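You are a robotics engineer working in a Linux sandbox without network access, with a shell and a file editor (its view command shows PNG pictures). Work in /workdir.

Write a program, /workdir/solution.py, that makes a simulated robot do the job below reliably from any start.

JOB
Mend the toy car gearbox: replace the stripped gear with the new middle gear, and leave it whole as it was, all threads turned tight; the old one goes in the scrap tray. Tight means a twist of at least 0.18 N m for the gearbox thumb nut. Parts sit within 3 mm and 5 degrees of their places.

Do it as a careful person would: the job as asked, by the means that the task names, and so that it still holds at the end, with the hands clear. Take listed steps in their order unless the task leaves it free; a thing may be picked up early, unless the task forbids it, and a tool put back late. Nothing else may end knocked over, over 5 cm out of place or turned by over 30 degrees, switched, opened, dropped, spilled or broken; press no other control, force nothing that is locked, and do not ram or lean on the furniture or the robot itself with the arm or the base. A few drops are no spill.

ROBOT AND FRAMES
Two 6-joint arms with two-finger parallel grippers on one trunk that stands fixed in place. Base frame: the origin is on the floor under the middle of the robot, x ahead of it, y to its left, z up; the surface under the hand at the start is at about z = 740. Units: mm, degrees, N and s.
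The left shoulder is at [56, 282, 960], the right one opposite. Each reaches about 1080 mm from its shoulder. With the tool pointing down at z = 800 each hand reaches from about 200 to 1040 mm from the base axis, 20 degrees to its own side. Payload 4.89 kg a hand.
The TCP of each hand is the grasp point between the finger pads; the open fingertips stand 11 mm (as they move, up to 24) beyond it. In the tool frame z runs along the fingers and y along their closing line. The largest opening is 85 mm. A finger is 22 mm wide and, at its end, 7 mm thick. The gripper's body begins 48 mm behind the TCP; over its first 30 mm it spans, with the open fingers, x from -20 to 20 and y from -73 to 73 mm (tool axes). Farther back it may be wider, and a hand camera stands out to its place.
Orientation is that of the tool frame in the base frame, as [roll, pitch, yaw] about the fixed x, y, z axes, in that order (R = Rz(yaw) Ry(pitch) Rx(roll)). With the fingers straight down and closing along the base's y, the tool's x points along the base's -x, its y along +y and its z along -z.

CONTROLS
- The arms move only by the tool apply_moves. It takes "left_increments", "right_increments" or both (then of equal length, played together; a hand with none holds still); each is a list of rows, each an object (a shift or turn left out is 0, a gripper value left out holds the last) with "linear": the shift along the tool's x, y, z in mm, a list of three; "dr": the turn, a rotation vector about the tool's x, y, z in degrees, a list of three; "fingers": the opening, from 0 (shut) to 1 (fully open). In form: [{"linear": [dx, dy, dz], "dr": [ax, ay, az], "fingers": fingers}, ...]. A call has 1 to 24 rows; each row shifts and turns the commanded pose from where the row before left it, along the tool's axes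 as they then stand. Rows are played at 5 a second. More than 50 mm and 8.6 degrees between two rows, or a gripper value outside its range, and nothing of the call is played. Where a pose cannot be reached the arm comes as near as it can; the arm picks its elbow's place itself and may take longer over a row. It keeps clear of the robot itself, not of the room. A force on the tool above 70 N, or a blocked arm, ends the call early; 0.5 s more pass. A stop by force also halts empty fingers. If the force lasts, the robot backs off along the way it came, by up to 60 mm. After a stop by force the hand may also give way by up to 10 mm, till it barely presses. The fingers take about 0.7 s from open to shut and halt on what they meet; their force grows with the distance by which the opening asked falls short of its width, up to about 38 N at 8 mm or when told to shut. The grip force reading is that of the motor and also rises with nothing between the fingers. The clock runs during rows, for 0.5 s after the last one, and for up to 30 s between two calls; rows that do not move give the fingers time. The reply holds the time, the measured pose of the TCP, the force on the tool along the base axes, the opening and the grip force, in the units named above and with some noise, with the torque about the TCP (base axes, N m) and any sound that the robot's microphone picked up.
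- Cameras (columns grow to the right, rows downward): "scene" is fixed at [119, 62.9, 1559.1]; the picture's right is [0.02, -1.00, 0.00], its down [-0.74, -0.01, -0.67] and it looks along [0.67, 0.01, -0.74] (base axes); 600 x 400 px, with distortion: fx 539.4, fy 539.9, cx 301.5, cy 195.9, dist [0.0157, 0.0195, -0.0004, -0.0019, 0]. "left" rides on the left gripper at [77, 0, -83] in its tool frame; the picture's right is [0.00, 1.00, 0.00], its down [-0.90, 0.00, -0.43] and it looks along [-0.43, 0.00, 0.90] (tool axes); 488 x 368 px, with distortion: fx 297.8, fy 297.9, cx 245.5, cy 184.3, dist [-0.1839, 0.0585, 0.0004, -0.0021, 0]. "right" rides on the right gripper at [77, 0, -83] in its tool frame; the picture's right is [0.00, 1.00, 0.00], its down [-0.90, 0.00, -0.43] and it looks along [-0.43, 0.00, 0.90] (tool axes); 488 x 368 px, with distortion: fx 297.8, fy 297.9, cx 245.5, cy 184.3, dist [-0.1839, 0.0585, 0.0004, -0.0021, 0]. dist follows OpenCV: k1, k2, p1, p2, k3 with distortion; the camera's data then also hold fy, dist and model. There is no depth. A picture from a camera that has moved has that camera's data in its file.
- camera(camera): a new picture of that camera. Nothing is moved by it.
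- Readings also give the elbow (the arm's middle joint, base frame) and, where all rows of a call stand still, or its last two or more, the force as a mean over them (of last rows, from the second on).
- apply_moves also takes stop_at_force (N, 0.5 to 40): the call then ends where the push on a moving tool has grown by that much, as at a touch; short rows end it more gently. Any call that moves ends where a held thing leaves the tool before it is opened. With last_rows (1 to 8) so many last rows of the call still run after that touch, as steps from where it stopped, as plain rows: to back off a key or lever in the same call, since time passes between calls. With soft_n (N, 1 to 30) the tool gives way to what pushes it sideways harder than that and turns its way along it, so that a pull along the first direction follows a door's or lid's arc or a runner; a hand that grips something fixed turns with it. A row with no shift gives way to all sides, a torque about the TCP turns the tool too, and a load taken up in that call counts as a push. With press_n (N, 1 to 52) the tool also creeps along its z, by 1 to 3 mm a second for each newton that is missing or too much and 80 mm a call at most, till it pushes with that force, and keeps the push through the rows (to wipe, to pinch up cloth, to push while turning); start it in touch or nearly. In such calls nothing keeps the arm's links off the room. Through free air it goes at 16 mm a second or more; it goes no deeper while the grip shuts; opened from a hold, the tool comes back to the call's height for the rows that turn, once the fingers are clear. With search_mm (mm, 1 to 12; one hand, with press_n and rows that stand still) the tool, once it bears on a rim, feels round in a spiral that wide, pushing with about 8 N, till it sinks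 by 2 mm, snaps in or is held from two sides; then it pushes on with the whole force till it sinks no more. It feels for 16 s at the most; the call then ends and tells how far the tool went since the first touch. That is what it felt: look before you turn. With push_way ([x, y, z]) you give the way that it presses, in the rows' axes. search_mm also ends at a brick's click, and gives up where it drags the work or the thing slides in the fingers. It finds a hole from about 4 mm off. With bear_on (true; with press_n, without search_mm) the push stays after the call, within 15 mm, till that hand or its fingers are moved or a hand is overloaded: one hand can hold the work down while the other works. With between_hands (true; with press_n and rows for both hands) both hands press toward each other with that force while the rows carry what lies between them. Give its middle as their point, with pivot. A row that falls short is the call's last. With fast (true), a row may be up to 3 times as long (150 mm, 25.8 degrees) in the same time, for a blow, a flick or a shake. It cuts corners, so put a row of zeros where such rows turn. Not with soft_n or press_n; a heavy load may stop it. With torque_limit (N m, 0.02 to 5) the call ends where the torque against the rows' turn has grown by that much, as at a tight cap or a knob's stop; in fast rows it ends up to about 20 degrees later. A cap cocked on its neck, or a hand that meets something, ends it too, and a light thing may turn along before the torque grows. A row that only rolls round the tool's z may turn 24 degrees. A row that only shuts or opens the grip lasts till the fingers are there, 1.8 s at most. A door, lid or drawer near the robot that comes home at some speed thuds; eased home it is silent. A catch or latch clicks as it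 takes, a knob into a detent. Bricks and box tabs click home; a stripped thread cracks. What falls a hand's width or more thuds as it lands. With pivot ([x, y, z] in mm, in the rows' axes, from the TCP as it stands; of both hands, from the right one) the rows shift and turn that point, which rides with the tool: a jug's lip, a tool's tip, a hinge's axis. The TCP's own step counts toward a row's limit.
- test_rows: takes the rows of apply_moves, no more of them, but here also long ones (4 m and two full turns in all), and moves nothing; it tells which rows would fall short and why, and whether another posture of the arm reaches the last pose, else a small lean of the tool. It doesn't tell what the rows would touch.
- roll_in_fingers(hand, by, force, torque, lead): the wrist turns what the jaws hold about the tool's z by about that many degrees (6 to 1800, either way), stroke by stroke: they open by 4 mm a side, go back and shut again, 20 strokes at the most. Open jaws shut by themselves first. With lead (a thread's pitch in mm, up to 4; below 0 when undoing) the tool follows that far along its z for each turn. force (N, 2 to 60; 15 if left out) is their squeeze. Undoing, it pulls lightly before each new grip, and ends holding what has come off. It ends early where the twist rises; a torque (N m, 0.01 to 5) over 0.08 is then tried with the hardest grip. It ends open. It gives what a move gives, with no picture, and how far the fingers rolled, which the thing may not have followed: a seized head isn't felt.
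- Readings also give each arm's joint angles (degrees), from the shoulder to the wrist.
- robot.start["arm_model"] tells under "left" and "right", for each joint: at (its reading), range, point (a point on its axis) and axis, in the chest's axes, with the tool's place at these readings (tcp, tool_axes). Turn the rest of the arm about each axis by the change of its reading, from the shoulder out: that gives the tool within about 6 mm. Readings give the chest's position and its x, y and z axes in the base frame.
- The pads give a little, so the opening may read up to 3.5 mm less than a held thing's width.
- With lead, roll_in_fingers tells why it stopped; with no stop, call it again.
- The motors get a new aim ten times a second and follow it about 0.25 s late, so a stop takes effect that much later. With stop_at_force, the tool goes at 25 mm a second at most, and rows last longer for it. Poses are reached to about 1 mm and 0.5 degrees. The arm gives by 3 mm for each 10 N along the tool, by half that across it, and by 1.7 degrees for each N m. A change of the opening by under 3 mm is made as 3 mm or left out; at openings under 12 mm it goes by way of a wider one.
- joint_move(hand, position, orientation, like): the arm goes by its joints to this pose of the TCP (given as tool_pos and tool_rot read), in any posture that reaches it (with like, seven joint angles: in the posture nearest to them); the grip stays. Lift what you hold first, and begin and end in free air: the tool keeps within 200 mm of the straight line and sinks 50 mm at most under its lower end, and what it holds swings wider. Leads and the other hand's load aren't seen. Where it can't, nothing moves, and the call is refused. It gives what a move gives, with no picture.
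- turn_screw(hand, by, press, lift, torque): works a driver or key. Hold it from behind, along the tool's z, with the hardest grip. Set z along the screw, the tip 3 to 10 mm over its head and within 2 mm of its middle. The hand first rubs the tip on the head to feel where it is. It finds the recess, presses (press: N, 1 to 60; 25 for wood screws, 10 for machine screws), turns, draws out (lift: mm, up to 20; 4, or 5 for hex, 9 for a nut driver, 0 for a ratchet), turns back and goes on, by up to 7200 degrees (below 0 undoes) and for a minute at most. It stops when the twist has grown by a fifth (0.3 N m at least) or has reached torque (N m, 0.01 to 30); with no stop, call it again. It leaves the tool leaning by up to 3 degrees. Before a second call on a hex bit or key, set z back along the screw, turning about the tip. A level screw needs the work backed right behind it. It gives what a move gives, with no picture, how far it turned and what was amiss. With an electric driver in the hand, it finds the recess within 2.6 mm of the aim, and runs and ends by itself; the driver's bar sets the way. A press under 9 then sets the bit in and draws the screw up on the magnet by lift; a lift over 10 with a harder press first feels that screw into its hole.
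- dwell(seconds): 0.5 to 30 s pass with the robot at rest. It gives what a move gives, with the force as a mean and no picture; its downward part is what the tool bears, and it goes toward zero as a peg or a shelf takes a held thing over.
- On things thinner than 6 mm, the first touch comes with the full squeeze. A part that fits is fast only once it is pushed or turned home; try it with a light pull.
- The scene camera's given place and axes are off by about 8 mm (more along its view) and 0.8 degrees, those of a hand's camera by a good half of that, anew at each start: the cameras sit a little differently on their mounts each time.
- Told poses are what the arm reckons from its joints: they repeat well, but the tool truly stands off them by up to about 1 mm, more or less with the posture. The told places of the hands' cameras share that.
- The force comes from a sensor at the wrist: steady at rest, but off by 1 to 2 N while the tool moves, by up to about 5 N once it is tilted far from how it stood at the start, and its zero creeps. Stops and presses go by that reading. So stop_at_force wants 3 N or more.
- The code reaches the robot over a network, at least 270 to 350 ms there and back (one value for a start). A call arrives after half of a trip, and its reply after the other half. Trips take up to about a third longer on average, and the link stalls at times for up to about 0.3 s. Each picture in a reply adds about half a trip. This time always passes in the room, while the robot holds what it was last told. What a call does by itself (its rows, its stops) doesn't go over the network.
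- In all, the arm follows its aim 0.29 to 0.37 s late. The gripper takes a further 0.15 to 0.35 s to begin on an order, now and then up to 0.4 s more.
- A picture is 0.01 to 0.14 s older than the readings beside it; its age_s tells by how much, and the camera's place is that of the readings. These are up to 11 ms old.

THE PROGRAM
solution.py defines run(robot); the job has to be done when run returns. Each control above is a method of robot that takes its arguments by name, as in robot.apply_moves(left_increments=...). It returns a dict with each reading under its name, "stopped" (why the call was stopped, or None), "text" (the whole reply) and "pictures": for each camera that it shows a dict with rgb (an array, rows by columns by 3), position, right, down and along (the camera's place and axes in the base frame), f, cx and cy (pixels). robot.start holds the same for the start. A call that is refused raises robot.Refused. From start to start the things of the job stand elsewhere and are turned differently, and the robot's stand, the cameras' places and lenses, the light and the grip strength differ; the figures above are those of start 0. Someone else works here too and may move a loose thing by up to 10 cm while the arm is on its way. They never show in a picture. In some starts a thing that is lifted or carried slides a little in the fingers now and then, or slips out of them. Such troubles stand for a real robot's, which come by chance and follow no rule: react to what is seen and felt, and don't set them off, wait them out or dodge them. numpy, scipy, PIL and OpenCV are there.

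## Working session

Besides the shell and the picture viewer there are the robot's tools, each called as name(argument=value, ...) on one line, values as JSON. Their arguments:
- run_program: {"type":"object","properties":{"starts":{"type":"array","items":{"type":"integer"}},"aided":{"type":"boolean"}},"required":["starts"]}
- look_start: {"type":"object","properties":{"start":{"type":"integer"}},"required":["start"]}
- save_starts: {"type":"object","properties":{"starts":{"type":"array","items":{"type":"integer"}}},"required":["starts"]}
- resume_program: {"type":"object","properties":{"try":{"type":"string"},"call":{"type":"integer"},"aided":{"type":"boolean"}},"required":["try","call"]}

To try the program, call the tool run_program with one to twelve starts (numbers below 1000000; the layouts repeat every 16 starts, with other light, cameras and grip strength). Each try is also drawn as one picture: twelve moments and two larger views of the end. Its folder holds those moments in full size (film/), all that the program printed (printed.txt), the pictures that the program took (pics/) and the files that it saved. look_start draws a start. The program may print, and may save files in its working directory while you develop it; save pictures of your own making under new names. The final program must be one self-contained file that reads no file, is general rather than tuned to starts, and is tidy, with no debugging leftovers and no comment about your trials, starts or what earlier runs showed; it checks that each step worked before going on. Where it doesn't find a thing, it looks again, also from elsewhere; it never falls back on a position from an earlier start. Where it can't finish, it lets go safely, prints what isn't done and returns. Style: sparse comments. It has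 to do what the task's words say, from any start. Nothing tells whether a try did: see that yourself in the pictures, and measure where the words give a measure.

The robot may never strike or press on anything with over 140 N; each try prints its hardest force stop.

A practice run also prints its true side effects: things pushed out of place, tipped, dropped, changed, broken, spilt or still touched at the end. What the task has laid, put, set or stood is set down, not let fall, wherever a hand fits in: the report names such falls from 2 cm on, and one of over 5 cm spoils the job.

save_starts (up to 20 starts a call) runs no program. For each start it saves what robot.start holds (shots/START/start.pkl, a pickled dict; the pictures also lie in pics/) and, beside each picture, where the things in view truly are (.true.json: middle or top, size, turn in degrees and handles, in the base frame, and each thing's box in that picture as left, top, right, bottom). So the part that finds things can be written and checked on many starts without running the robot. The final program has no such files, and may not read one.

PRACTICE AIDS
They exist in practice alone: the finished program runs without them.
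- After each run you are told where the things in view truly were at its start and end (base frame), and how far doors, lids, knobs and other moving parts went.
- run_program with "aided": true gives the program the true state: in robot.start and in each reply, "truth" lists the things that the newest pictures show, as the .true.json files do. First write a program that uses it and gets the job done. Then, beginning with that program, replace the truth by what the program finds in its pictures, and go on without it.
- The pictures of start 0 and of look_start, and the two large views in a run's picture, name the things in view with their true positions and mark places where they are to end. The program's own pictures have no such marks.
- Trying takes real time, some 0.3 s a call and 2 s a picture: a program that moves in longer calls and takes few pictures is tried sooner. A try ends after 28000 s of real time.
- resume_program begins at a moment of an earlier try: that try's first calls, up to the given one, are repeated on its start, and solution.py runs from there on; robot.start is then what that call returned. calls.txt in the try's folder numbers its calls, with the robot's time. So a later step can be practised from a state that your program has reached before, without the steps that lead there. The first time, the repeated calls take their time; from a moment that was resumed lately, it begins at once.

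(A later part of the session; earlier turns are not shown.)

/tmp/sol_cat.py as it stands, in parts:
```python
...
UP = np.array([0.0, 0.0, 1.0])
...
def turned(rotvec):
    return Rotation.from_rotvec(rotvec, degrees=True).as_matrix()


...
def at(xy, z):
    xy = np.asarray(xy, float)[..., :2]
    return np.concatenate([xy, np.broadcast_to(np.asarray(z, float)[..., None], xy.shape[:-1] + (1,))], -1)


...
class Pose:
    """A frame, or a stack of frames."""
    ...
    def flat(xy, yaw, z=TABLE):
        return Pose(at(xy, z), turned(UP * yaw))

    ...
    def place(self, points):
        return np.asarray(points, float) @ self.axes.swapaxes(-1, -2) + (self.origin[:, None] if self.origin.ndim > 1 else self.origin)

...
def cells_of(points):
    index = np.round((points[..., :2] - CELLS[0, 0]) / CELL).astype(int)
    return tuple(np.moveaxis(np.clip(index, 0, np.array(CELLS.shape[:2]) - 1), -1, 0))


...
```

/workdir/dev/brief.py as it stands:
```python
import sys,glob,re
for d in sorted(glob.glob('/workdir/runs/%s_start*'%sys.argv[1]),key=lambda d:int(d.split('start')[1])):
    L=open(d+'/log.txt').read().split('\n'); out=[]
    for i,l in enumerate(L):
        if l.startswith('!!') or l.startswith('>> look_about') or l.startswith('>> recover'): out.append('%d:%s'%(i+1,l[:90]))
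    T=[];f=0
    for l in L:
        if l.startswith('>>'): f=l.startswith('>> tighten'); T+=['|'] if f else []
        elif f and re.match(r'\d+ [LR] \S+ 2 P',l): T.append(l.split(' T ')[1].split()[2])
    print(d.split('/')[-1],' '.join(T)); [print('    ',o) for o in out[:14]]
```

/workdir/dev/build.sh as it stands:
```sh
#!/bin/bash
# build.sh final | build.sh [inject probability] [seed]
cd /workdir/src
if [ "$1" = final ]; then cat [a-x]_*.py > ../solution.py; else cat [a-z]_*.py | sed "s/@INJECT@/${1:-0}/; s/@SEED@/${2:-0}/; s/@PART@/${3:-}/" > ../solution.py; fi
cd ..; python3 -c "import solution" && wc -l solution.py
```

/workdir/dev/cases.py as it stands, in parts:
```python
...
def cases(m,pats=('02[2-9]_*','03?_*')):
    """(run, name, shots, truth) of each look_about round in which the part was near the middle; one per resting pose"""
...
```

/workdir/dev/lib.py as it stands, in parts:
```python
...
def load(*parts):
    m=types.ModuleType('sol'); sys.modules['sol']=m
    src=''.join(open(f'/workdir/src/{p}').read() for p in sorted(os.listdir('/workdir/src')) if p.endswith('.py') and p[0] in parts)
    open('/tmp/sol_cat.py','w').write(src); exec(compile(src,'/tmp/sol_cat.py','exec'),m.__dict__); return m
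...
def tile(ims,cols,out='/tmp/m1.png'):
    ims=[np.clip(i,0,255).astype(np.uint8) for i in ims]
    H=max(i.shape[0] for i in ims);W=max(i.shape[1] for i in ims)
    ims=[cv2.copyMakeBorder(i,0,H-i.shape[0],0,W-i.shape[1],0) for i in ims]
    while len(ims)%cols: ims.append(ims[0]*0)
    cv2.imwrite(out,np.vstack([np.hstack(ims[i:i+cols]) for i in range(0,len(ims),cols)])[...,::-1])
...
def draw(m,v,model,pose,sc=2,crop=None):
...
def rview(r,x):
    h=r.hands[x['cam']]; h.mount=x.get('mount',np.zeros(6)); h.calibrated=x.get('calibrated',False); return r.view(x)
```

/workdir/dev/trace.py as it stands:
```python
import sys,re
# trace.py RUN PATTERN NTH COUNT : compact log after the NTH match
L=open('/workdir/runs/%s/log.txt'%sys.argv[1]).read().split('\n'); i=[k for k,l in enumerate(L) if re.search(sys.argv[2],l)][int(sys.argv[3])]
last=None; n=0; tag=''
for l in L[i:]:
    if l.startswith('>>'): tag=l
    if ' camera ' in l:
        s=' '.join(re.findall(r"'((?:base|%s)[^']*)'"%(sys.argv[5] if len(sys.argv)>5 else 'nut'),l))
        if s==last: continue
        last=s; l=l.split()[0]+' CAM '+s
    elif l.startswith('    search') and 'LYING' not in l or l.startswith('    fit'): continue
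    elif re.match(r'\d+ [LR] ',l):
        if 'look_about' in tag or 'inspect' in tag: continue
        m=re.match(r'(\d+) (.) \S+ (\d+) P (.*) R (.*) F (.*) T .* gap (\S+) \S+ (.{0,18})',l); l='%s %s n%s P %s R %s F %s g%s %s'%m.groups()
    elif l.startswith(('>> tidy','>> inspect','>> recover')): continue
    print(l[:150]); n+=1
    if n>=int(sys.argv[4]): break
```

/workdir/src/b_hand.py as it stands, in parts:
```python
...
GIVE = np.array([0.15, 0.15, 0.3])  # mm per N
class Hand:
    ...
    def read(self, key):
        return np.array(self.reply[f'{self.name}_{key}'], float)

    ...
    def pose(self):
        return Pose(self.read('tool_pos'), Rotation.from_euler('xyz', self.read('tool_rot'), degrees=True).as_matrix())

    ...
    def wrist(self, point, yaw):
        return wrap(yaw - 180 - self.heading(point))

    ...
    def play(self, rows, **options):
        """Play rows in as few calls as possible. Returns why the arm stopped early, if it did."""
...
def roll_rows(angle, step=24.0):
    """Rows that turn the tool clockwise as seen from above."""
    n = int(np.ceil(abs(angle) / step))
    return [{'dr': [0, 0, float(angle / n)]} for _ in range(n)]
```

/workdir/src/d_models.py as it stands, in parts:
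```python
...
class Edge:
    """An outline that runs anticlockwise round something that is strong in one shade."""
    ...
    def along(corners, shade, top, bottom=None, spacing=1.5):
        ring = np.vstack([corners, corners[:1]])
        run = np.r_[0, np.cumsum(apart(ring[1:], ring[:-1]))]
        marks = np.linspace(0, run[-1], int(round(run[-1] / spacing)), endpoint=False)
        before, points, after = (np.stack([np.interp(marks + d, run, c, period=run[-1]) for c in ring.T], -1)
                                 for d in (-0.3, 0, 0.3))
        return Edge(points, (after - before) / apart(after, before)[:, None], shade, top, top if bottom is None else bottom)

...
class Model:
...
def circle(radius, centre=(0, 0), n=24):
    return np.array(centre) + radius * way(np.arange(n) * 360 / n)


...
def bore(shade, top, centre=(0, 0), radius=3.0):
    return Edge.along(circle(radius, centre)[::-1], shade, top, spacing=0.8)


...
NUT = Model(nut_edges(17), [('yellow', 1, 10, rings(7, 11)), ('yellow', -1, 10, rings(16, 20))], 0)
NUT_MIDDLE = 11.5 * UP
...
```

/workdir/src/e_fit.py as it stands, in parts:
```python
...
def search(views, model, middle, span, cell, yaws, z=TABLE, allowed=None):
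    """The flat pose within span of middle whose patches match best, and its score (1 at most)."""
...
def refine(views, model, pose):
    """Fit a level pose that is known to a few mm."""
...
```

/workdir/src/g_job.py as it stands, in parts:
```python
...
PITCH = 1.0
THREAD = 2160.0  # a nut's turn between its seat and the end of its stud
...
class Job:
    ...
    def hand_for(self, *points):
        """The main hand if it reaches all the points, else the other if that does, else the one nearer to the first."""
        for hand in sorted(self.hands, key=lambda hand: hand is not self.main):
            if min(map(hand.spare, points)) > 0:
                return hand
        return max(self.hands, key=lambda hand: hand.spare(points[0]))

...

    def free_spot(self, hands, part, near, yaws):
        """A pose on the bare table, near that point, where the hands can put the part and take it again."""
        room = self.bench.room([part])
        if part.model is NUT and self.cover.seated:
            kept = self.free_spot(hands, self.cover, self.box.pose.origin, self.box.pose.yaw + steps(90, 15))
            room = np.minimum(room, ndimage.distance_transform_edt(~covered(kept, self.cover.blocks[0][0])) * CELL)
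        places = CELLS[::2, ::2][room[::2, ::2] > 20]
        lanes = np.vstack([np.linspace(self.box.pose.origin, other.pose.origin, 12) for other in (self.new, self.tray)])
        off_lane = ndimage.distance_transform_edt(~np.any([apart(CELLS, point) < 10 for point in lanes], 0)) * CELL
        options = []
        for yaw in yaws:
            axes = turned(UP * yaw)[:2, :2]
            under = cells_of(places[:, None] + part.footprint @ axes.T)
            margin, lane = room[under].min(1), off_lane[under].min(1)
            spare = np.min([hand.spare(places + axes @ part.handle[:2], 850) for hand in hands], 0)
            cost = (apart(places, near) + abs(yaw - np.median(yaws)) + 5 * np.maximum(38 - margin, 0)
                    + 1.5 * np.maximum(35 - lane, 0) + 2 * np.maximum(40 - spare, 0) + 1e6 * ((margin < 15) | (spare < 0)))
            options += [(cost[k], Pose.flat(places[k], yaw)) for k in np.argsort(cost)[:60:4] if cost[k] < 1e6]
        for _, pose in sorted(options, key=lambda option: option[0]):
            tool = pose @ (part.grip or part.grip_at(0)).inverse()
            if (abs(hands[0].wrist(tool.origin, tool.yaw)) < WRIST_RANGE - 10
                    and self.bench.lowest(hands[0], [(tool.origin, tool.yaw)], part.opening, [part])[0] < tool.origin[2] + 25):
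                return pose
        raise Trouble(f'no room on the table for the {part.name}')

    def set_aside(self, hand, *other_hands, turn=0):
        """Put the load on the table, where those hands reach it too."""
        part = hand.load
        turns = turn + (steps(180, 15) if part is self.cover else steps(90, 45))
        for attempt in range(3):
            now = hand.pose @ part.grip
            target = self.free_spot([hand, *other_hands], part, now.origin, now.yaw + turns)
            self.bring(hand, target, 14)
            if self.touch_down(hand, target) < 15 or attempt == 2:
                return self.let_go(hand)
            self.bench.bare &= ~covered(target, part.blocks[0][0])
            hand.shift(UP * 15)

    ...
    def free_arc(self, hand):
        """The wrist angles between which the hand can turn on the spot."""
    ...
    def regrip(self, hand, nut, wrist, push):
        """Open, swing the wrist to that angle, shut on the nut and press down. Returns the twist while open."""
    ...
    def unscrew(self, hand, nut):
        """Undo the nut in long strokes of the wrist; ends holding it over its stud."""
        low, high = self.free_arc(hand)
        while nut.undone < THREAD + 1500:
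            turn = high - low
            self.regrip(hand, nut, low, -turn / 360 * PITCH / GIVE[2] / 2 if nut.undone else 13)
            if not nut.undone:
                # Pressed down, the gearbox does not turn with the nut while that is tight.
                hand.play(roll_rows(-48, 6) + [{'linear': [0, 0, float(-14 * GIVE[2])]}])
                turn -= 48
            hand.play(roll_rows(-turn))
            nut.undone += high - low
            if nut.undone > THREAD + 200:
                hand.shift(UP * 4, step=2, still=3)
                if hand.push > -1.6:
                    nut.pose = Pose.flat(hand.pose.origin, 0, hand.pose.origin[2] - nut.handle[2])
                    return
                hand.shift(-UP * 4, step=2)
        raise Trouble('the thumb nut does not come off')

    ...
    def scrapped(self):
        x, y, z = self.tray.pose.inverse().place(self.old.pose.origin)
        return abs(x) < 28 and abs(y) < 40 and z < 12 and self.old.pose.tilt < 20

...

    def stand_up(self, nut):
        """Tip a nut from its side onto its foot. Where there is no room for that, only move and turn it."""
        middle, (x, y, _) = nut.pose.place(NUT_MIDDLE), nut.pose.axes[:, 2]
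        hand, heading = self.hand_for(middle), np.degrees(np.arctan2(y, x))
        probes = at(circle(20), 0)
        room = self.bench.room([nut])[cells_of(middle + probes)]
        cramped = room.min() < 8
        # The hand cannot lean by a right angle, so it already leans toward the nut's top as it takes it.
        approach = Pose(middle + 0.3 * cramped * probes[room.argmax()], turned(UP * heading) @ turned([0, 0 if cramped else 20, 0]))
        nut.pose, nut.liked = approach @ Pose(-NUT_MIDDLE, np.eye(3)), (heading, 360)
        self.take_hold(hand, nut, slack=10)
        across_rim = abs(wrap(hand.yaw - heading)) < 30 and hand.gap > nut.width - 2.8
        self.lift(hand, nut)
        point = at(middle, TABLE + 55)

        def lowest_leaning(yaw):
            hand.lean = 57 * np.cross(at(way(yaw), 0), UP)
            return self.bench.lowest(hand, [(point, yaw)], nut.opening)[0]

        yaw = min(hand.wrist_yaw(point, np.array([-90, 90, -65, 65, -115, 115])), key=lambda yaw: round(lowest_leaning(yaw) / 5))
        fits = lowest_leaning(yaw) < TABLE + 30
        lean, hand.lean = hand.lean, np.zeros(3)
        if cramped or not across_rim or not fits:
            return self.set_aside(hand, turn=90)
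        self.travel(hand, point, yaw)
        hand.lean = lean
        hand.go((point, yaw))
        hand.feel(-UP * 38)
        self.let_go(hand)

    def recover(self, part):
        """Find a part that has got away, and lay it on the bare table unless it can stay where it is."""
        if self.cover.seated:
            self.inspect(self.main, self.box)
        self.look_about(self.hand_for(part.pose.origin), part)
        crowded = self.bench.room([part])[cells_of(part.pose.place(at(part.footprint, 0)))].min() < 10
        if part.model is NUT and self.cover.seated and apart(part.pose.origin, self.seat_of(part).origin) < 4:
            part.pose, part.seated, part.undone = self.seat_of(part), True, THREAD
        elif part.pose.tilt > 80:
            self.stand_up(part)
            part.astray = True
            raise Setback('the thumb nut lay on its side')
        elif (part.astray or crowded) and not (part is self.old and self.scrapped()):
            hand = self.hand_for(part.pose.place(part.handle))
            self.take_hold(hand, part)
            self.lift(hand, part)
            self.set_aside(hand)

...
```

```bash
cd /workdir; python3 - <<'EOF'
import re
p='src/g_job.py'; s=open(p).read()
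def rep(a,b):
    global s
    assert s.count(a)==1,(s.count(a),a); s=s.replace(a,b)
rep('''    def free_spot(self, hands, part, near, yaws):
        """A pose on the bare table, near that point, where the hands can put the part and take it again."""''',
'''    def free_spot(self, hands, part, near, yaws, elbow_room=38):
        """A pose on the bare table, near that point, where the hands can put the part and take it again."""''')
rep("5 * np.maximum(38 - margin, 0)","5 * np.maximum(elbow_room - margin, 0)")
rep('''    def set_aside(self, hand, *other_hands, turn=0):''','''    def set_aside(self, hand, *other_hands, turn=0, elbow_room=38):''')
rep("part, now.origin, now.yaw + turns)","part, now.origin, now.yaw + turns, elbow_room)")
rep('''        low, high = self.free_arc(hand)
        while nut.undone < THREAD + 1500:
            turn = high - low
            self.regrip(hand, nut, low, -turn / 360 * PITCH / GIVE[2] / 2 if nut.undone else 13)
            if not nut.undone:
                # Pressed down, the gearbox does not turn with the nut while that is tight.
                hand.play(roll_rows(-48, 6) + [{'linear': [0, 0, float(-14 * GIVE[2])]}])
                turn -= 48
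            hand.play(roll_rows(-turn))
            nut.undone += high - low
            if nut.undone > THREAD + 200:
''','''        low, high = self.free_arc(hand)
        stiff = not nut.undone
        while nut.undone < THREAD + 1500:
            turn = high - low
            self.regrip(hand, nut, low, 13 if stiff else -turn / 360 * PITCH / GIVE[2] / 2)
            if stiff:
                # Pressed down, the gearbox does not turn with the nut.
                hand.play(roll_rows(-48, 6) + [{'linear': [0, 0, float(-14 * GIVE[2])]}])
                turn -= 48
            stiff = hand.play(roll_rows(-turn), torque_limit=0.12)
            nut.undone += max(hand.wrist(hand.aim, hand.yaw) - low, 48)
            if nut.undone > THREAD + 200:
''')
rep('''    def stand_up(self, nut):
        """Tip a nut from its side onto its foot. Where there is no room for that, only move and turn it."""
        middle, (x, y, _) = nut.pose.place(NUT_MIDDLE), nut.pose.axes[:, 2]
        hand, heading = self.hand_for(middle), np.degrees(np.arctan2(y, x))
        probes = at(circle(20), 0)
        room = self.bench.room([nut])[cells_of(middle + probes)]
        cramped = room.min() < 8
        # The hand cannot lean by a right angle, so it already leans toward the nut's top as it takes it.
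        approach = Pose(middle + 0.3 * cramped * probes[room.argmax()], turned(UP * heading) @ turned([0, 0 if cramped else 20, 0]))
''','''    def off_centre(self, nut):
        """How far from its middle to take a nut, so that the fingers pass what it lies against."""
        probes = at(circle(20), 0)
        room = self.bench.room([nut])[cells_of(nut.pose.place(NUT_MIDDLE) + probes)]
        return 0.3 * probes[room.argmax()] * (room.min() < 8 < room.max())

    def stand_up(self, nut):
        """Tip a nut from its side onto its foot. Where there is no room for that, only move and turn it."""
        middle, (x, y, _), offset = nut.pose.place(NUT_MIDDLE), nut.pose.axes[:, 2], self.off_centre(nut)
        hand, heading, cramped = self.hand_for(middle), np.degrees(np.arctan2(y, x)), offset.any()
        # The hand cannot lean by a right angle, so it already leans toward the nut's top as it takes it.
        approach = Pose(middle + offset, turned(UP * heading) @ turned([0, 0 if cramped else 20, 0]))
''')
rep("return self.set_aside(hand, turn=90)","return self.set_aside(hand, turn=90, elbow_room=110)")
rep('''        elif (part.astray or crowded) and not (part is self.old and self.scrapped()):
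            hand = self.hand_for(part.pose.place(part.handle))
''','''        elif (part.astray or crowded) and not (part is self.old and self.scrapped()):
            if part.model is NUT:
                part.pose, part.astray = Pose(part.pose.origin + self.off_centre(part), part.pose.axes), True
            hand = self.hand_for(part.pose.place(part.handle))
''')
open(p,'w').write(s)
EOF
sed -n 268,280p src/g_job.py; dev/build.sh 4 3 nut
```

```text
        hand.lean = np.zeros(3)

    def let_go(self, hand):
        part = hand.unload()
        part.astray = False
        hand.release(part.opening)

    def bring(self, hand, target, above):
        """Carry the load till it hangs that far above the target pose, or higher if things are in the way."""
        part = hand.load
        for _ in range(60):
            # The cover can slide far down and stay in the fingers, so it goes in short legs with a look before each.
            if part is self.cover:
1528 solution.py
```

run_program(starts=[127,131,209,218,123,124], aided=true)

```text
start 127: the program ran to its end; ended at 1181 s after 479 calls; force stops 0; side effects: none; picture: runs/036_start127/film.png
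truly, at the start (base frame, mm): gearbox base middle [567.0, -25.0, 766.0], turned -174.0 degrees; middle gear middle [517.0, -207.0, 750.0], turned -9.0 degrees; drive gear middle [517.0, -30.0, 782.0], turned -174.0 degrees; gearbox cover middle [567.0, -25.0, 793.0], turned -174.0 degrees; gearbox thumb nut middle [562.0, 15.0, 793.0], turned -174.0 degrees; gearbox thumb nut middle [571.0, -64.0, 793.0], turned -174.0 degrees; scrap tray inside top [354.0, -170.0, 744.0], turned -135.0 degrees; gearbox leaflet middle [794.0, -368.0, 873.0], turned -117.0 degrees; scrap tray middle [354.0, -170.0, 751.0], turned -135.0 degrees; circuit breaker middle [845.0, 39.0, 777.0], turned -135.0 degrees
truly, at the end (base frame, mm): gearbox base middle [567.0, -25.0, 766.0], turned -175.0 degrees; middle gear middle [554.0, -26.0, 768.0], turned 6.0 degrees; drive gear middle [516.0, -29.0, 782.0], turned -173.0 degrees; gearbox cover middle [567.0, -25.0, 793.0], turned -174.0 degrees; gearbox thumb nut middle [562.0, 15.0, 793.0], turned -117.0 degrees; gearbox thumb nut middle [570.0, -64.0, 793.0], turned -161.0 degrees; stripped gear middle [353.0, -169.0, 754.0], turned -177.0 degrees; scrap tray inside top [354.0, -170.0, 744.0], turned -135.0 degrees
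the thumb nut slipped out of the fingers; trying again
the thumb nut lay on its side; trying again
the thumb nut slipped out of the fingers; trying again
the thumb nut slipped out of the fingers; trying again
the thumb nut slipped out of the fingers; trying again

start 131: the program ran to its end; ended at 1279 s after 496 calls; force stops 0; side effects: none; picture: runs/036_start131/film.png
truly, at the start (base frame, mm): gearbox base middle [736.0, 18.0, 766.0], turned 44.0 degrees; middle gear middle [807.0, -141.0, 750.0], turned -28.0 degrees; drive gear middle [773.0, 54.0, 782.0], turned 44.0 degrees; gearbox cover middle [736.0, 18.0, 793.0], turned 44.0 degrees; gearbox thumb nut middle [765.0, -10.0, 793.0], turned 44.0 degrees; gearbox thumb nut middle [709.0, 48.0, 793.0], turned 44.0 degrees; scrap tray inside top [930.0, 120.0, 744.0], turned 90.0 degrees; circuit breaker middle [730.0, -375.0, 777.0], turned 90.0 degrees; earth leakage switch middle [610.0, -420.0, 777.0], turned 90.0 degrees; circuit breaker middle [737.0, -425.0, 777.0], turned 90.0 degrees; blank module middle [612.0, -490.0, 773.0], turned 90.0 degrees; circuit breaker middle [732.0, -475.0, 777.0], turned 90.0 degrees; circuit breaker middle [735.0, -525.0, 777.0], turned 90.0 degrees; main switch middle [615.0, -560.0, 777.0], turned 90.0 degrees; gearbox leaflet middle [461.0, -48.0, 873.0], turned 97.0 degrees; circuit breaker middle [738.0, -575.0, 777.0], turned 90.0 degrees
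truly, at the end (base frame, mm): gearbox base middle [712.0, 6.0, 766.0], turned 11.0 degrees; drive gear middle [762.0, 15.0, 782.0], turned 75.0 degrees; gearbox cover middle [712.0, 5.0, 793.0], turned 11.0 degrees; gearbox thumb nut middle [720.0, -33.0, 793.0], turned 159.0 degrees; gearbox thumb nut middle [705.0, 45.0, 793.0], turned 125.0 degrees; stripped gear middle [928.0, 119.0, 754.0], turned 86.0 degrees; scrap tray inside top [930.0, 120.0, 744.0], turned 90.0 degrees; fuse box leaflet middle [411.0, -795.0, 873.0], turned 90.0 degrees; blank module middle [612.0, -490.0, 773.0], turned 90.0 degrees; main switch middle [615.0, -560.0, 777.0], turned 90.0 degrees; earth leakage switch middle [610.0, -420.0, 777.0], turned 90.0 degrees
the thumb nut slipped out of the fingers; trying again
the thumb nut slipped out of the fingers; trying again
the thumb nut slipped out of the fingers; trying again
the thumb nut slipped out of the fingers; trying again

start 209: the program ran to its end; ended at 1548 s after 654 calls; force stops 0; side effects: drive nut0 on the floor; picture: runs/036_start209/film.png
truly, at the start (base frame, mm): gearbox base middle [631.0, -186.0, 766.0], turned -113.0 degrees; middle gear middle [707.0, 95.0, 750.0], turned 117.0 degrees; drive gear middle [612.0, -233.0, 782.0], turned -113.0 degrees; gearbox cover middle [631.0, -186.0, 793.0], turned -113.0 degrees; gearbox thumb nut middle [594.0, -171.0, 793.0], turned -113.0 degrees; gearbox thumb nut middle [668.0, -202.0, 793.0], turned -113.0 degrees; scrap tray inside top [389.0, -134.0, 744.0], turned -135.0 degrees; gearbox leaflet middle [861.0, -337.0, 873.0], turned -123.0 degrees; scrap tray middle [389.0, -134.0, 751.0], turned -135.0 degrees
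truly, at the end (base frame, mm): gearbox base middle [638.0, -186.0, 766.0], turned -110.0 degrees; middle gear middle [634.0, -198.0, 768.0], turned 108.0 degrees; drive gear middle [621.0, -234.0, 782.0], turned -96.0 degrees; gearbox cover middle [638.0, -185.0, 793.0], turned -109.0 degrees; gearbox thumb nut middle [420.0, -571.0, 8.0], turned 176.0 degrees; gearbox thumb nut middle [675.0, -200.0, 793.0], turned 74.0 degrees; stripped gear middle [389.0, -133.0, 754.0], turned -94.0 degrees; scrap tray inside top [389.0, -134.0, 744.0], turned -135.0 degrees
the thumb nut slipped out of the fingers; trying again
the thumb nut slipped out of the fingers; trying again
the fingers did not get hold of the thumb nut; trying again
the thumb nut slipped out of the fingers; trying again
the fingers did not get hold of the thumb nut; trying again
the fingers did not get hold of the thumb nut; trying again
the thumb nut lay on its side; trying again
the thumb nut lay on its side; trying again
the thumb nut slipped out of the fingers; trying again
the thumb nut does not lie level; trying again
the fingers did not get hold of the thumb nut; trying again
Stopped: lost sight of the thumb nut. Not done: screw the thumb nut tight; slide the gearbox back to where it stood.

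start 218: the program ran to its end; ended at 1367 s after 526 calls; force stops 0; side effects: none; picture: runs/036_start218/film.png
truly, at the start (base frame, mm): gearbox base middle [731.0, -7.0, 766.0], turned 150.0 degrees; middle gear middle [811.0, 130.0, 750.0], turned 176.0 degrees; drive gear middle [686.0, 18.0, 782.0], turned 150.0 degrees; gearbox cover middle [731.0, -7.0, 793.0], turned 150.0 degrees; gearbox thumb nut middle [750.0, 28.0, 793.0], turned 150.0 degrees; gearbox thumb nut middle [710.0, -41.0, 793.0], turned 150.0 degrees; scrap tray inside top [495.0, -28.0, 744.0], turned -135.0 degrees; circuit breaker middle [986.0, 180.0, 777.0], turned -135.0 degrees; circuit breaker middle [1017.0, 221.0, 777.0], turned -135.0 degrees; scrap tray middle [495.0, -28.0, 751.0], turned -135.0 degrees; circuit breaker middle [1056.0, 252.0, 777.0], turned -135.0 degrees
truly, at the end (base frame, mm): gearbox base middle [730.0, -6.0, 766.0], turned 150.0 degrees; first gear middle [751.0, -19.0, 758.0], turned 150.0 degrees; middle gear middle [718.0, 0.0, 768.0], turned 9.0 degrees; drive gear middle [685.0, 19.0, 782.0], turned -132.0 degrees; gearbox cover middle [730.0, -7.0, 793.0], turned 150.0 degrees; gearbox thumb nut middle [749.0, 29.0, 793.0], turned 0.0 degrees; gearbox thumb nut middle [709.0, -41.0, 793.0], turned -140.0 degrees; stripped gear middle [495.0, -29.0, 754.0], turned 153.0 degrees; scrap tray inside top [495.0, -28.0, 744.0], turned -135.0 degrees
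the thumb nut slipped out of the fingers; trying again
the thumb nut slipped out of the fingers; trying again
the thumb nut slipped out of the fingers; trying again
the thumb nut lay on its side; trying again
the thumb nut lay on its side; trying again
the thumb nut slipped out of the fingers; trying again

start 123: the program ran to its end; ended at 1739 s after 717 calls; force stops 0; side effects: none; picture: runs/036_start123/film.png
truly, at the start (base frame, mm): gearbox base middle [650.0, -221.0, 766.0], turned -140.0 degrees; middle gear middle [732.0, -73.0, 750.0], turned 56.0 degrees; drive gear middle [611.0, -253.0, 782.0], turned -140.0 degrees; gearbox cover middle [650.0, -221.0, 793.0], turned -140.0 degrees; gearbox thumb nut middle [624.0, -191.0, 793.0], turned -140.0 degrees; gearbox thumb nut middle [675.0, -252.0, 793.0], turned -140.0 degrees; scrap tray inside top [583.0, -39.0, 744.0], turned -65.0 degrees; scrap tray middle [583.0, -39.0, 751.0], turned -65.0 degrees; gearbox leaflet middle [858.0, -341.0, 873.0], turned -140.0 degrees
truly, at the end (base frame, mm): gearbox base middle [650.0, -221.0, 766.0], turned -140.0 degrees; middle gear middle [640.0, -229.0, 768.0], turned 2.0 degrees; drive gear middle [610.0, -254.0, 782.0], turned -140.0 degrees; gearbox cover middle [650.0, -221.0, 793.0], turned -140.0 degrees; gearbox thumb nut middle [674.0, -252.0, 793.0], turned 140.0 degrees; gearbox thumb nut middle [623.0, -191.0, 793.0], turned -113.0 degrees; stripped gear middle [582.0, -39.0, 754.0], turned -117.0 degrees; scrap tray inside top [582.0, -39.0, 744.0], turned -66.0 degrees
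the thumb nut slipped out of the fingers; trying again
the thumb nut lay on its side; trying again
the thumb nut lay on its side; trying again
the thumb nut slipped out of the fingers; trying again
the thumb nut slipped out of the fingers; trying again
the fingers did not get hold of the thumb nut; trying again
the thumb nut slipped out of the fingers; trying again
the fingers did not get hold of the thumb nut; trying again
the thumb nut lay on its side; trying again
the thumb nut lay on its side; trying again
the thumb nut lay on its side; trying again

start 124: the program ran to its end; ended at 1066 s after 433 calls; force stops 0; side effects: none; picture: runs/036_start124/film.png
truly, at the start (base frame, mm): gearbox base middle [650.0, -52.0, 766.0], turned -151.0 degrees; middle gear middle [877.0, 39.0, 750.0], turned -146.0 degrees; drive gear middle [605.0, -76.0, 782.0], turned -151.0 degrees; gearbox cover middle [650.0, -52.0, 793.0], turned -151.0 degrees; gearbox thumb nut middle [630.0, -17.0, 793.0], turned -151.0 degrees; gearbox thumb nut middle [669.0, -87.0, 793.0], turned -151.0 degrees; scrap tray inside top [460.0, -134.0, 744.0], turned -135.0 degrees; gearbox leaflet middle [912.0, -265.0, 873.0], turned -118.0 degrees; scrap tray middle [460.0, -134.0, 751.0], turned -135.0 degrees; circuit breaker middle [951.0, 75.0, 777.0], turned -135.0 degrees
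truly, at the end (base frame, mm): gearbox base middle [650.0, -52.0, 766.0], turned -151.0 degrees; first gear middle [672.0, -40.0, 758.0], turned -151.0 degrees; middle gear middle [639.0, -58.0, 768.0], turned 105.0 degrees; drive gear middle [606.0, -77.0, 782.0], turned 155.0 degrees; gearbox cover middle [650.0, -52.0, 793.0], turned -151.0 degrees; gearbox thumb nut middle [630.0, -18.0, 793.0], turned -35.0 degrees; gearbox thumb nut middle [669.0, -88.0, 793.0], turned -24.0 degrees; stripped gear middle [460.0, -134.0, 754.0], turned -147.0 degrees; scrap tray inside top [460.0, -134.0, 744.0], turned -135.0 degrees
the thumb nut slipped out of the fingers; trying again
the thumb nut slipped out of the fingers; trying again
the thumb nut slipped out of the fingers; trying again
the thumb nut slipped out of the fingers; trying again
```

```bash
cd /workdir; awk '/## inject/{n++} n==1' runs/036_start131/log.txt | grep -v "^    search\|^    fit" | cut -c1-200 | sed -n '28,50p'; python3 dev/brief.py 036 | grep "^036"
```

```text
83 L 242.9 8 P 707.7 47.1 828.5 R 179.9 0.1 45.2 F 0.25 -0.01 -0.18 T 0.01 0.02 0.04 gap 40.5 0.0  
84 L 244.4 2 P 707.7 47.1 828.6 R 179.9 0.1 45.2 F 0.3 0.0 -0.1 T 0.0 0.02 0.04 gap 40.5 0.1  
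85 L 245.9 2 P 707.5 48.6 828.5 R 179.9 0.1 45.2 F 0.3 0.1 -0.2 T -0.01 0.02 0.03 gap 40.5 0.0  
86 L 247.4 2 P 707.3 47.8 828.7 R 179.9 -0.2 44.9 F -0.1 0.1 -0.3 T 0.0 -0.02 0.01 gap 40.5 0.0  
87 L 249.9 7 P 707.5 47.8 814.8 R 179.9 -0.2 44.9 F 0.28 -0.22 0.06 T 0.06 0.04 -0.01 gap 40.5 0.1  
88 L 252.2 3 P 707.6 47.7 815.0 R 179.9 -0.2 44.9 F 0.44 -0.52 0.35 T 0.05 0.0 0.01 gap 25.7 35.9  
>> unscrew left thumb nut
89 L 255.3 8 P 707.4 47.5 821.0 R -179.9 0.0 -7.7 F -0.1 -0.22 -0.33 T 0.05 -0.07 0.01 gap 34.0 0.1  
90 L 257.8 4 P 707.5 47.7 821.1 R -179.8 0.0 -7.6 F 0.18 1.12 0.01 T 0.04 0.02 0.01 gap 25.7 35.9  
91 L 264.5 14 P 707.6 47.0 821.2 R -180.0 0.0 -32.2 F 0.0 0.0 -0.7 T 0.01 0.01 -0.03 gap 24.8 36.0 stopped in row 14 (left hand): the torque grew by the amount asked; the commanded pose is now the mea
92 L 266.6 5 P 707.6 47.1 825.1 R 180.0 0.0 -32.3 F -0.22 -0.03 -1.07 T 0.02 -0.06 0.03 gap 24.8 35.8  
>> lift left thumb nut
93 L 268.3 3 P 707.7 47.2 835.3 R 180.0 0.0 -32.3 F -0.3 -0.1 -1.2 T 0.04 -0.06 0.02 gap 24.8 36.1  
>> set_aside left
94 L 272.4 11 P 660.0 92.2 798.9 R 179.9 0.0 -77.3 F 0.0 -0.7 -0.4 T 0.13 -0.02 0.01 gap 24.8 35.4  
>> touch_down left
95 L 276.8 19 P 660.3 91.8 770.1 R 179.9 0.0 -77.3 F 0.0 0.2 0.8 T -0.04 -0.03 0.03 gap 24.8 35.7 stopped in row 17 (left hand): the force on the tool changed by as much as was asked; the commanded po
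    above 0.1
>> let_go left
96 L 279.1 3 P 660.3 91.8 770.1 R 179.9 0.0 -77.3 F -0.13 0.32 -0.01 T -0.03 -0.04 0.02 gap 40.0 0.0  
97 L 281.1 4 P 660.4 92.0 811.8 R 179.9 0.0 -77.3 F -0.3 0.0 -0.5 T 0.02 -0.05 0.01 gap 40.0 0.0  
>> take_hold left thumb nut
98 L 285.2 15 P 764.1 -9.5 858.0 R -180.0 0.1 -135.2 F -0.6 0.5 -0.4 T -0.04 -0.1 0.01 gap 40.0 0.0  
036_start123 | 0.23 0.19 0.12 0.31 | 0.27
036_start124 | 0.22 0.29 | 0.23 0.31
036_start127 | 0.15 0.09 0.27 | 0.23 0.37
036_start131 | 0.17 0.27 0.34 | 0.16 0.27 0.34
036_start209 | 0.22 0.19 0.05 0.32
036_start218 | 0.24 0.32 | 0.16 0.26
```

```bash
cd /workdir; python3 dev/trace.py 036_start209 '## inject' 3 75 | grep -vE "n2 P" | cut -c1-125
```

```text
## inject thumb nut 7 12
533 R n10 P 590.4 -177.9 835.4 R 179.8 0.0 -49.5 F -0.24 0.73 -0.45 g0.0 injected drop 
!! put_in Setback('the thumb nut slipped out of the fingers')
534 R n3 P 590.4 -177.9 835.4 R 179.8 0.0 -49.5 F -0.27 0.74 -0.45 g40.1  
535 R n4 P 590.4 -178.0 877.7 R 179.8 0.0 -49.5 F -0.1 0.8 -0.9 g40.1  
537 CAM 
>> look_about right thumb nut
    search LYING_NUT -> (561.9 -194.6 740.0 y-42.0 t0.0) score 0.57
    search LYING_NUT -> (549.9 -197.6 785.0 y-132.0 t0.0) score 0.25
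    tumble NUT (561.9 -195.6 740.0 y-19.4 t0.0) -> (563.4 -197.1 744.0 y-19.2 t17.1) score 0.81
>> take_hold right thumb nut
544 R n16 P 549.5 -174.8 813.0 R -167.3 11.7 162.3 F 1.1 1.0 0.1 g52.1  
545 R n3 P 549.5 -174.8 813.0 R -167.3 11.7 162.2 F 0.87 0.86 0.1 g52.1  
546 R n8 P 552.9 -182.3 786.2 R -167.3 11.6 162.2 F 0.67 0.84 0.12 g52.1  
547 R n8 P 554.8 -187.1 768.9 R -167.3 11.7 162.2 F 0.79 0.64 0.27 g52.1  
548 R n3 P 554.7 -187.1 769.1 R -167.2 11.3 162.0 F 0.67 0.92 0.27 g26.4  
>> lift right thumb nut
549 R n10 P 555.2 -186.8 820.1 R -167.2 11.3 162.0 F 0.6 1.0 -0.8 g26.4  
>> set_aside right
550 R n11 P 515.6 -211.5 780.3 R -179.7 -0.1 160.8 F 0.2 0.6 -0.6 g26.4  
>> touch_down right
551 R n12 P 515.5 -211.5 774.3 R -179.7 -0.1 160.8 F 0.4 1.1 -0.3 g26.4 stopped in row 6 (
552 R n9 P 515.5 -211.7 774.3 R 180.0 -0.2 160.8 F 0.2 0.6 -0.1 g26.4 stopped in row 3 (
    above 8.0
>> let_go right
553 R n3 P 515.4 -211.7 774.4 R 180.0 -0.2 160.8 F 0.26 0.66 -0.02 g40.1  
554 R n4 P 515.6 -211.7 816.6 R 180.0 -0.2 160.8 F 0.6 0.9 -0.8 g40.5  
556 CAM base 638 -186 766 y-110 t0 nut 518 -210 748 y177 t180 nut 675 -200 793 y74 t0
>> put_in thumb nut
>> take_hold right thumb nut
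557 R n13 P 516.3 -212.5 812.1 R -179.7 0.0 -49.0 F 0.0 1.3 -0.3 g40.1  
558 CAM base 638 -186 766 y-110 t0 nut 433 -228 748 y-179 t180 nut 675 -200 793 y74 t0
>> look_about right thumb nut
    search LYING_NUT -> (432.9 -228.8 740.0 y-132.0 t0.0) score 0.55
    search LYING_NUT -> (445.9 -239.8 785.0 y48.0 t0.0) score 0.24
    tumble NUT (433.9 -227.8 740.0 y-19.1 t0.0) -> (431.9 -228.8 740.0 y-19.1 t5.0) score 0.94
!! take_hold Setback('the thumb nut does not lie level')
>> look_about right thumb nut
    search LYING_NUT -> (432.9 -228.8 740.0 y-132.0 t0.0) score 0.55
    search LYING_NUT -> (445.9 -240.8 785.0 y48.0 t0.0) score 0.24
    tumble NUT (433.9 -228.8 740.0 y-19.1 t0.0) -> (432.9 -229.3 740.0 y-19.1 t4.5) score 0.94
>> take_hold right thumb nut
579 R n15 P 432.4 -224.8 812.5 R -175.6 1.6 160.9 F 0.2 0.9 0.2 g52.1  
580 R n3 P 432.4 -223.8 812.6 R -175.6 1.6 160.8 F 0.23 0.91 0.19 g52.1  
581 R n8 P 432.8 -226.0 784.2 R -175.6 1.6 160.8 F 0.35 1.16 0.17 g52.1  
582 R n8 P 432.4 -227.8 766.0 R -175.6 1.6 160.8 F 0.2 0.94 -0.04 g52.1  
583 R n3 P 432.4 -227.7 766.1 R -175.8 1.5 160.8 F 0.09 1.03 -0.04 g26.4  
>> lift right thumb nut
584 R n4 P 432.4 -227.7 780.3 R -175.8 1.5 160.8 F 0.4 0.9 -0.8 g26.4  
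>> set_aside right
585 R n4 P 443.5 -243.7 784.8 R 179.9 0.0 160.8 F -0.3 1.1 -0.7 g26.4  
>> touch_down right
586 R n14 P 443.5 -243.7 766.8 R 179.9 -0.1 160.8 F 0.0 1.2 0.0 g26.4 stopped in row 11 
    above 0.7
>> let_go right
587 R n3 P 443.5 -243.7 766.9 R 179.9 -0.1 160.8 F -0.13 1.12 -0.08 g40.1  
588 R n4 P 443.4 -243.5 809.5 R 179.9 -0.1 160.8 F 0.0 1.2 -0.8 g40.1  
590 CAM base 638 -186 766 y-110 t0 nut 443 -244 748 y-178 t180 nut 675 -200 793 y74 t0
>> put_in thumb nut
>> take_hold right thumb nut
591 R n8 P 443.7 -244.2 813.0 R -179.9 0.2 -108.9 F 0.4 1.1 -0.1 g40.5  
593 R n3 P 443.1 -246.1 811.9 R -179.9 0.2 -108.9 F 0.16 0.91 -0.22 g40.5  
594 R n8 P 442.8 -246.6 784.2 R -179.9 0.2 -108.9 F 0.31 0.72 0.12 g40.5  
598 R n7 P 442.0 -246.0 770.1 R 179.8 -0.4 -109.4 F 0.24 0.84 0.06 g40.5  
599 R n3 P 442.1 -246.0 770.2 R 179.8 -0.4 -109.4 F 0.17 0.78 0.2 g24.9  
>> lift right thumb nut
600 R n4 P 442.4 -246.0 782.9 R 179.8 -0.4 -109.4 F 0.0 1.1 -0.6 g24.9  
601 R n19 P 600.7 -172.7 836.3 R -179.9 0.2 -109.4 F 0.0 0.7 -0.4 g24.9  
602 CAM base 638 -186 766 y-110 t0 nut 601 -170 817 y179 t180 nut 675 -200 793 y74 t0
```

```bash
cd /workdir; cat dev/lib.py; cat dev/cases.py | head -50; grep -l "t180" runs/*/log.txt
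```

```text
import sys,pickle,glob,types,numpy as np,cv2,os
def load(*parts):
    m=types.ModuleType('sol'); sys.modules['sol']=m
    src=''.join(open(f'/workdir/src/{p}').read() for p in sorted(os.listdir('/workdir/src')) if p.endswith('.py') and p[0] in parts)
    open('/tmp/sol_cat.py','w').write(src); exec(compile(src,'/tmp/sol_cat.py','exec'),m.__dict__); return m
class Run:
    def __init__(s,m,d):
        s.m=m; S=pickle.load(open(d+'/shots.pkl','rb'))
        if isinstance(S[0],tuple): S=[dict(n=i,tag=t[0],cam=t[1],pic=t[2]['pictures'][t[1]],truth=t[2].get('truth'),read=t[3]) for i,t in enumerate(S)]
        s.shots=S; st=pickle.load(open('/workdir/shots/0/start.pkl','rb'))
        s.robot=types.SimpleNamespace(start=st); s.hands={n:m.Hand(s.robot,n) for n in('left','right')}
        s.T={}
        for x in S:
            for t in x['truth'] or []: s.T.setdefault(t['name'],t)
    def view(s,x):
        if isinstance(x,int): x=s.shots[x]
        h=s.hands[x['cam']]; h.reply=x['read']; return s.m.View(h,x['pic'])
    def tagged(s,*tags): return [s.view(x) for x in s.shots if x['tag'] in tags and x['cam']!='scene']
    def pose(s,name,z=740.):
        t=s.T[name]; return s.m.Pose.flat(t['centre'][:2],t['yaw'],z)
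def runs(pat): return sorted(glob.glob('/workdir/runs/'+pat),key=lambda d:int(d.split('start')[1]))
def tile(ims,cols,out='/tmp/m1.png'):
    ims=[np.clip(i,0,255).astype(np.uint8) for i in ims]
    H=max(i.shape[0] for i in ims);W=max(i.shape[1] for i in ims)
    ims=[cv2.copyMakeBorder(i,0,H-i.shape[0],0,W-i.shape[1],0) for i in ims]
    while len(ims)%cols: ims.append(ims[0]*0)
    cv2.imwrite(out,np.vstack([np.hstack(ims[i:i+cols]) for i in range(0,len(ims),cols)])[...,::-1])
def classes(v):
    c=v.colours; o=np.zeros_like(v.rgb)
    for k,col in dict(wood=(140,90,40),yellow=(255,255,0),red=(255,0,0),blue=(0,0,255),white=(255,255,255),dark=(0,90,0)).items(): o+=c[k][...,None]*np.array(col)
    return o*(0.4+0.6*v.clear[...,None])
def draw(m,v,model,pose,sc=2,crop=None):
    o=cv2.resize(np.clip(v.rgb*0.9,0,255),None,fx=sc,fy=sc,interpolation=cv2.INTER_CUBIC); P=[]
    for sh,p,t in m.outline(v,model,pose):
        px=(v.project(pose.place(p))+0.5)*sc-0.5; P+=list(px)
        for q in np.round(px).astype(int):
            if 0<=q[0]<o.shape[1] and 0<=q[1]<o.shape[0]: o[q[1],q[0]]=(0,255,0); 
    if crop:
        c=np.clip(np.median(P,0).astype(int)-crop//2,0,np.array(o.shape[1::-1])-crop); o=o[c[1]:c[1]+crop,c[0]:c[0]+crop]
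    return o
def err(m,p,t,per=360): return '%5.1f %5.1f %6.1f'%(*(p.origin-t.origin)[:2],m.wrap(p.yaw-t.yaw,per))
def calib(m,r):
    C=r.tagged('calib'); t=r.pose('gearbox base')
    p,s=m.search(C,m.CLOSED_BOX,t.origin,30,2,t.yaw+np.arange(-9,10,3))
    p,sh=m.fit(C,m.CLOSED_BOX,p,reaches=(16,10,6,3,2),mount=(5,5,5,.6,.6,.6)); C[0].hand.calibrated=True
    return p
def rect(m,v,pose,z,w,h,res,c=(0,0)):
    X,Y=np.meshgrid(np.arange(-w/2,w/2,res)+c[0],np.arange(h/2,-h/2,-res)+c[1]); px=v.project(pose.place(np.stack([X,Y,X*0+z],-1))).astype(np.float32)
    return cv2.remap(np.clip(v.rgb*0.9,0,255),px[...,0],px[...,1],cv2.INTER_CUBIC)
def dots(o,pts,w,h,res,c=(0,0),col=(0,255,0)):
    for x,y in pts:
        i,j=int(round((h/2+c[1]-y)/res)),int(round((x-c[0]+w/2)/res))
        if 0<=i<o.shape[0]-1 and 0<=j<o.shape[1]-1: o[i:i+2,j:j+2]=col
    return o
def old(m,d):
    r0=Run(m,'/workdir/runs/016_start2'); calib(m,r0); r=Run(m,'/workdir/runs/'+d+'_start2'); r.hands['left'].mount=r0.hands['left'].mount; r.hands['left'].calibrated=True; return r
def tpose(m,x,name,z=740.,k=0):
    t=[t for t in x['truth'] if t['name']==name][k]; return m.Pose.flat(t['centre'][:2],t['yaw'],z)
def rview(r,x):
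    h=r.hands[x['cam']]; h.mount=x.get('mount',np.zeros(6)); h.calibrated=x.get('calibrated',False); return r.view(x)
import sys; sys.path.insert(0,'/workdir/dev')
from lib import *
TN={'stripped gear':'stripped gear','new gear':'middle gear','drive gear':'drive gear','cover':'gearbox cover','thumb nut':'gearbox thumb nut'}
def cases(m,pats=('02[2-9]_*','03?_*')):
    """(run, name, shots, truth) of each look_about round in which the part was near the middle; one per resting pose"""
    out=[]
    for pat in pats:
      for d in runs(pat):
        if 'look_about' not in open(d+'/log.txt').read(): continue
        r=Run(m,d); S=[x for x in r.shots if x['tag'].startswith('look_about')]; seen=set(); i=0
        while i+2<len(S):
            g=S[i:i+3]; P=[np.array(x['read'][x['cam']+'_tool_pos']) for x in g]
            if g[2]['n']-g[0]['n']>7 or max(m.apart(p,P[0]) for p in P)>25 or abs(P[0][2]-P[2][2])>45 or P[0][2]>1000: i+=1; continue
            i+=3; name=g[0]['tag'].split(' ',2)[2]
            if name not in TN: continue
            ts=[t for x in g for t in x['truth'] or [] if t['name']==TN[name]]
            if not ts: continue
            t=min(ts,key=lambda t:m.apart(t['centre'],P[0])); key=(name,*np.round(np.array(t['centre'])/3),round(t['tilt']/4))
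            if key in seen or m.apart(t['centre'],P[0])>(80 if name=='cover' else 45): continue
            seen.add(key); out.append((r,d[-12:].strip('/s'),name,g,t))
    return out
if __name__=='__main__':
    m=load(*'abcdefg'); ims=[]
    C=cases(m); print(len(C))
    for r,d,name,g,t in C:
        print(d,name,t['centre'],t['tilt'],end=' | ')
        if name=='thumb nut' and t['tilt']>30 and len(ims)<60:
            row=[]
            for x in g:
                v=rview(r,x); c=v.project(np.array([t['centre']]))[0].astype(int); h=28
                for im in (v.rgb,v.colours['yellow'][...,None]*np.array([255,255,255.])*v.clear[...,None]):
                    o=cv2.copyMakeBorder(np.clip(im,0,255),200,200,200,200,0)[c[1]+200-h:c[1]+200+h,c[0]+200-h:c[0]+200+h]
                    o=cv2.resize(o,(140,140),interpolation=cv2.INTER_CUBIC); ims.append(o)
            cv2.putText(ims[-6],'t%d'%t['tilt'],(2,14),0,0.5,(0,255,0),1)
    tile(ims,12)
runs/024_start3/log.txt
runs/027_start124/log.txt
runs/035_start123/log.txt
runs/035_start209/log.txt
runs/036_start123/log.txt
runs/036_start127/log.txt
runs/036_start209/log.txt
runs/036_start218/log.txt
```

```bash
cd /workdir; cat > /tmp/ov.py <<'EOF'
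import sys; sys.path.insert(0,'/workdir/dev')
from cases import *
m=load(*'abcdefg')
OV=m.Model([m.Edge.along(m.circle(12.3),'yellow',11),m.bore('yellow',17)],m.NUT.patches,0)
OV2=m.Model([m.Edge.along(m.circle(12.3),'yellow',11,0),m.bore('yellow',17)],m.NUT.patches,0)
rows=[]; ims=[]
for r,d,name,g,t in cases(m):
    if name!='thumb nut' or t['centre'][2]>760: continue
    V=[rview(r,x) for x in g]
    p,s=m.search(V,m.NUT,np.array(t['centre']),10,2,[0])
    a=m.refine(V,m.NUT,p); b=m.refine(V,m.NUT,m.Pose.flat(p.origin,0,734)); c=m.refine(V,OV,p); e=m.refine(V,OV2,p)
    rows.append((t['tilt'],d,'%.2f | low %.2f ov %.2f ov2 %.2f'%(a[1],b[1],c[1],e[1]), np.round(c[0].origin[:2]-t['centre'][:2],1)))
    if t['tilt']>150 and len(ims)<24: ims+= [draw(m,v,OV,c[0],4,220) for v in V]
for x in sorted(rows,key=lambda x:x[0]): print('%.0f'%x[0],*x[1:])
tile(ims,6)
EOF
python3 /tmp/ov.py
```

```text
Traceback (most recent call last):
  File "/tmp/ov.py", line 7, in <module>
    for r,d,name,g,t in cases(m):
                        ~~~~~^^^
  File "/workdir/dev/cases.py", line 9, in cases
    if 'look_about' not in open(d+'/log.txt').read(): continue
                           ~~~~^^^^^^^^^^^^^^
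FileNotFoundError: [Errno 2] No such file or directory: '/workdir/runs/028_start200/log.txt'
```

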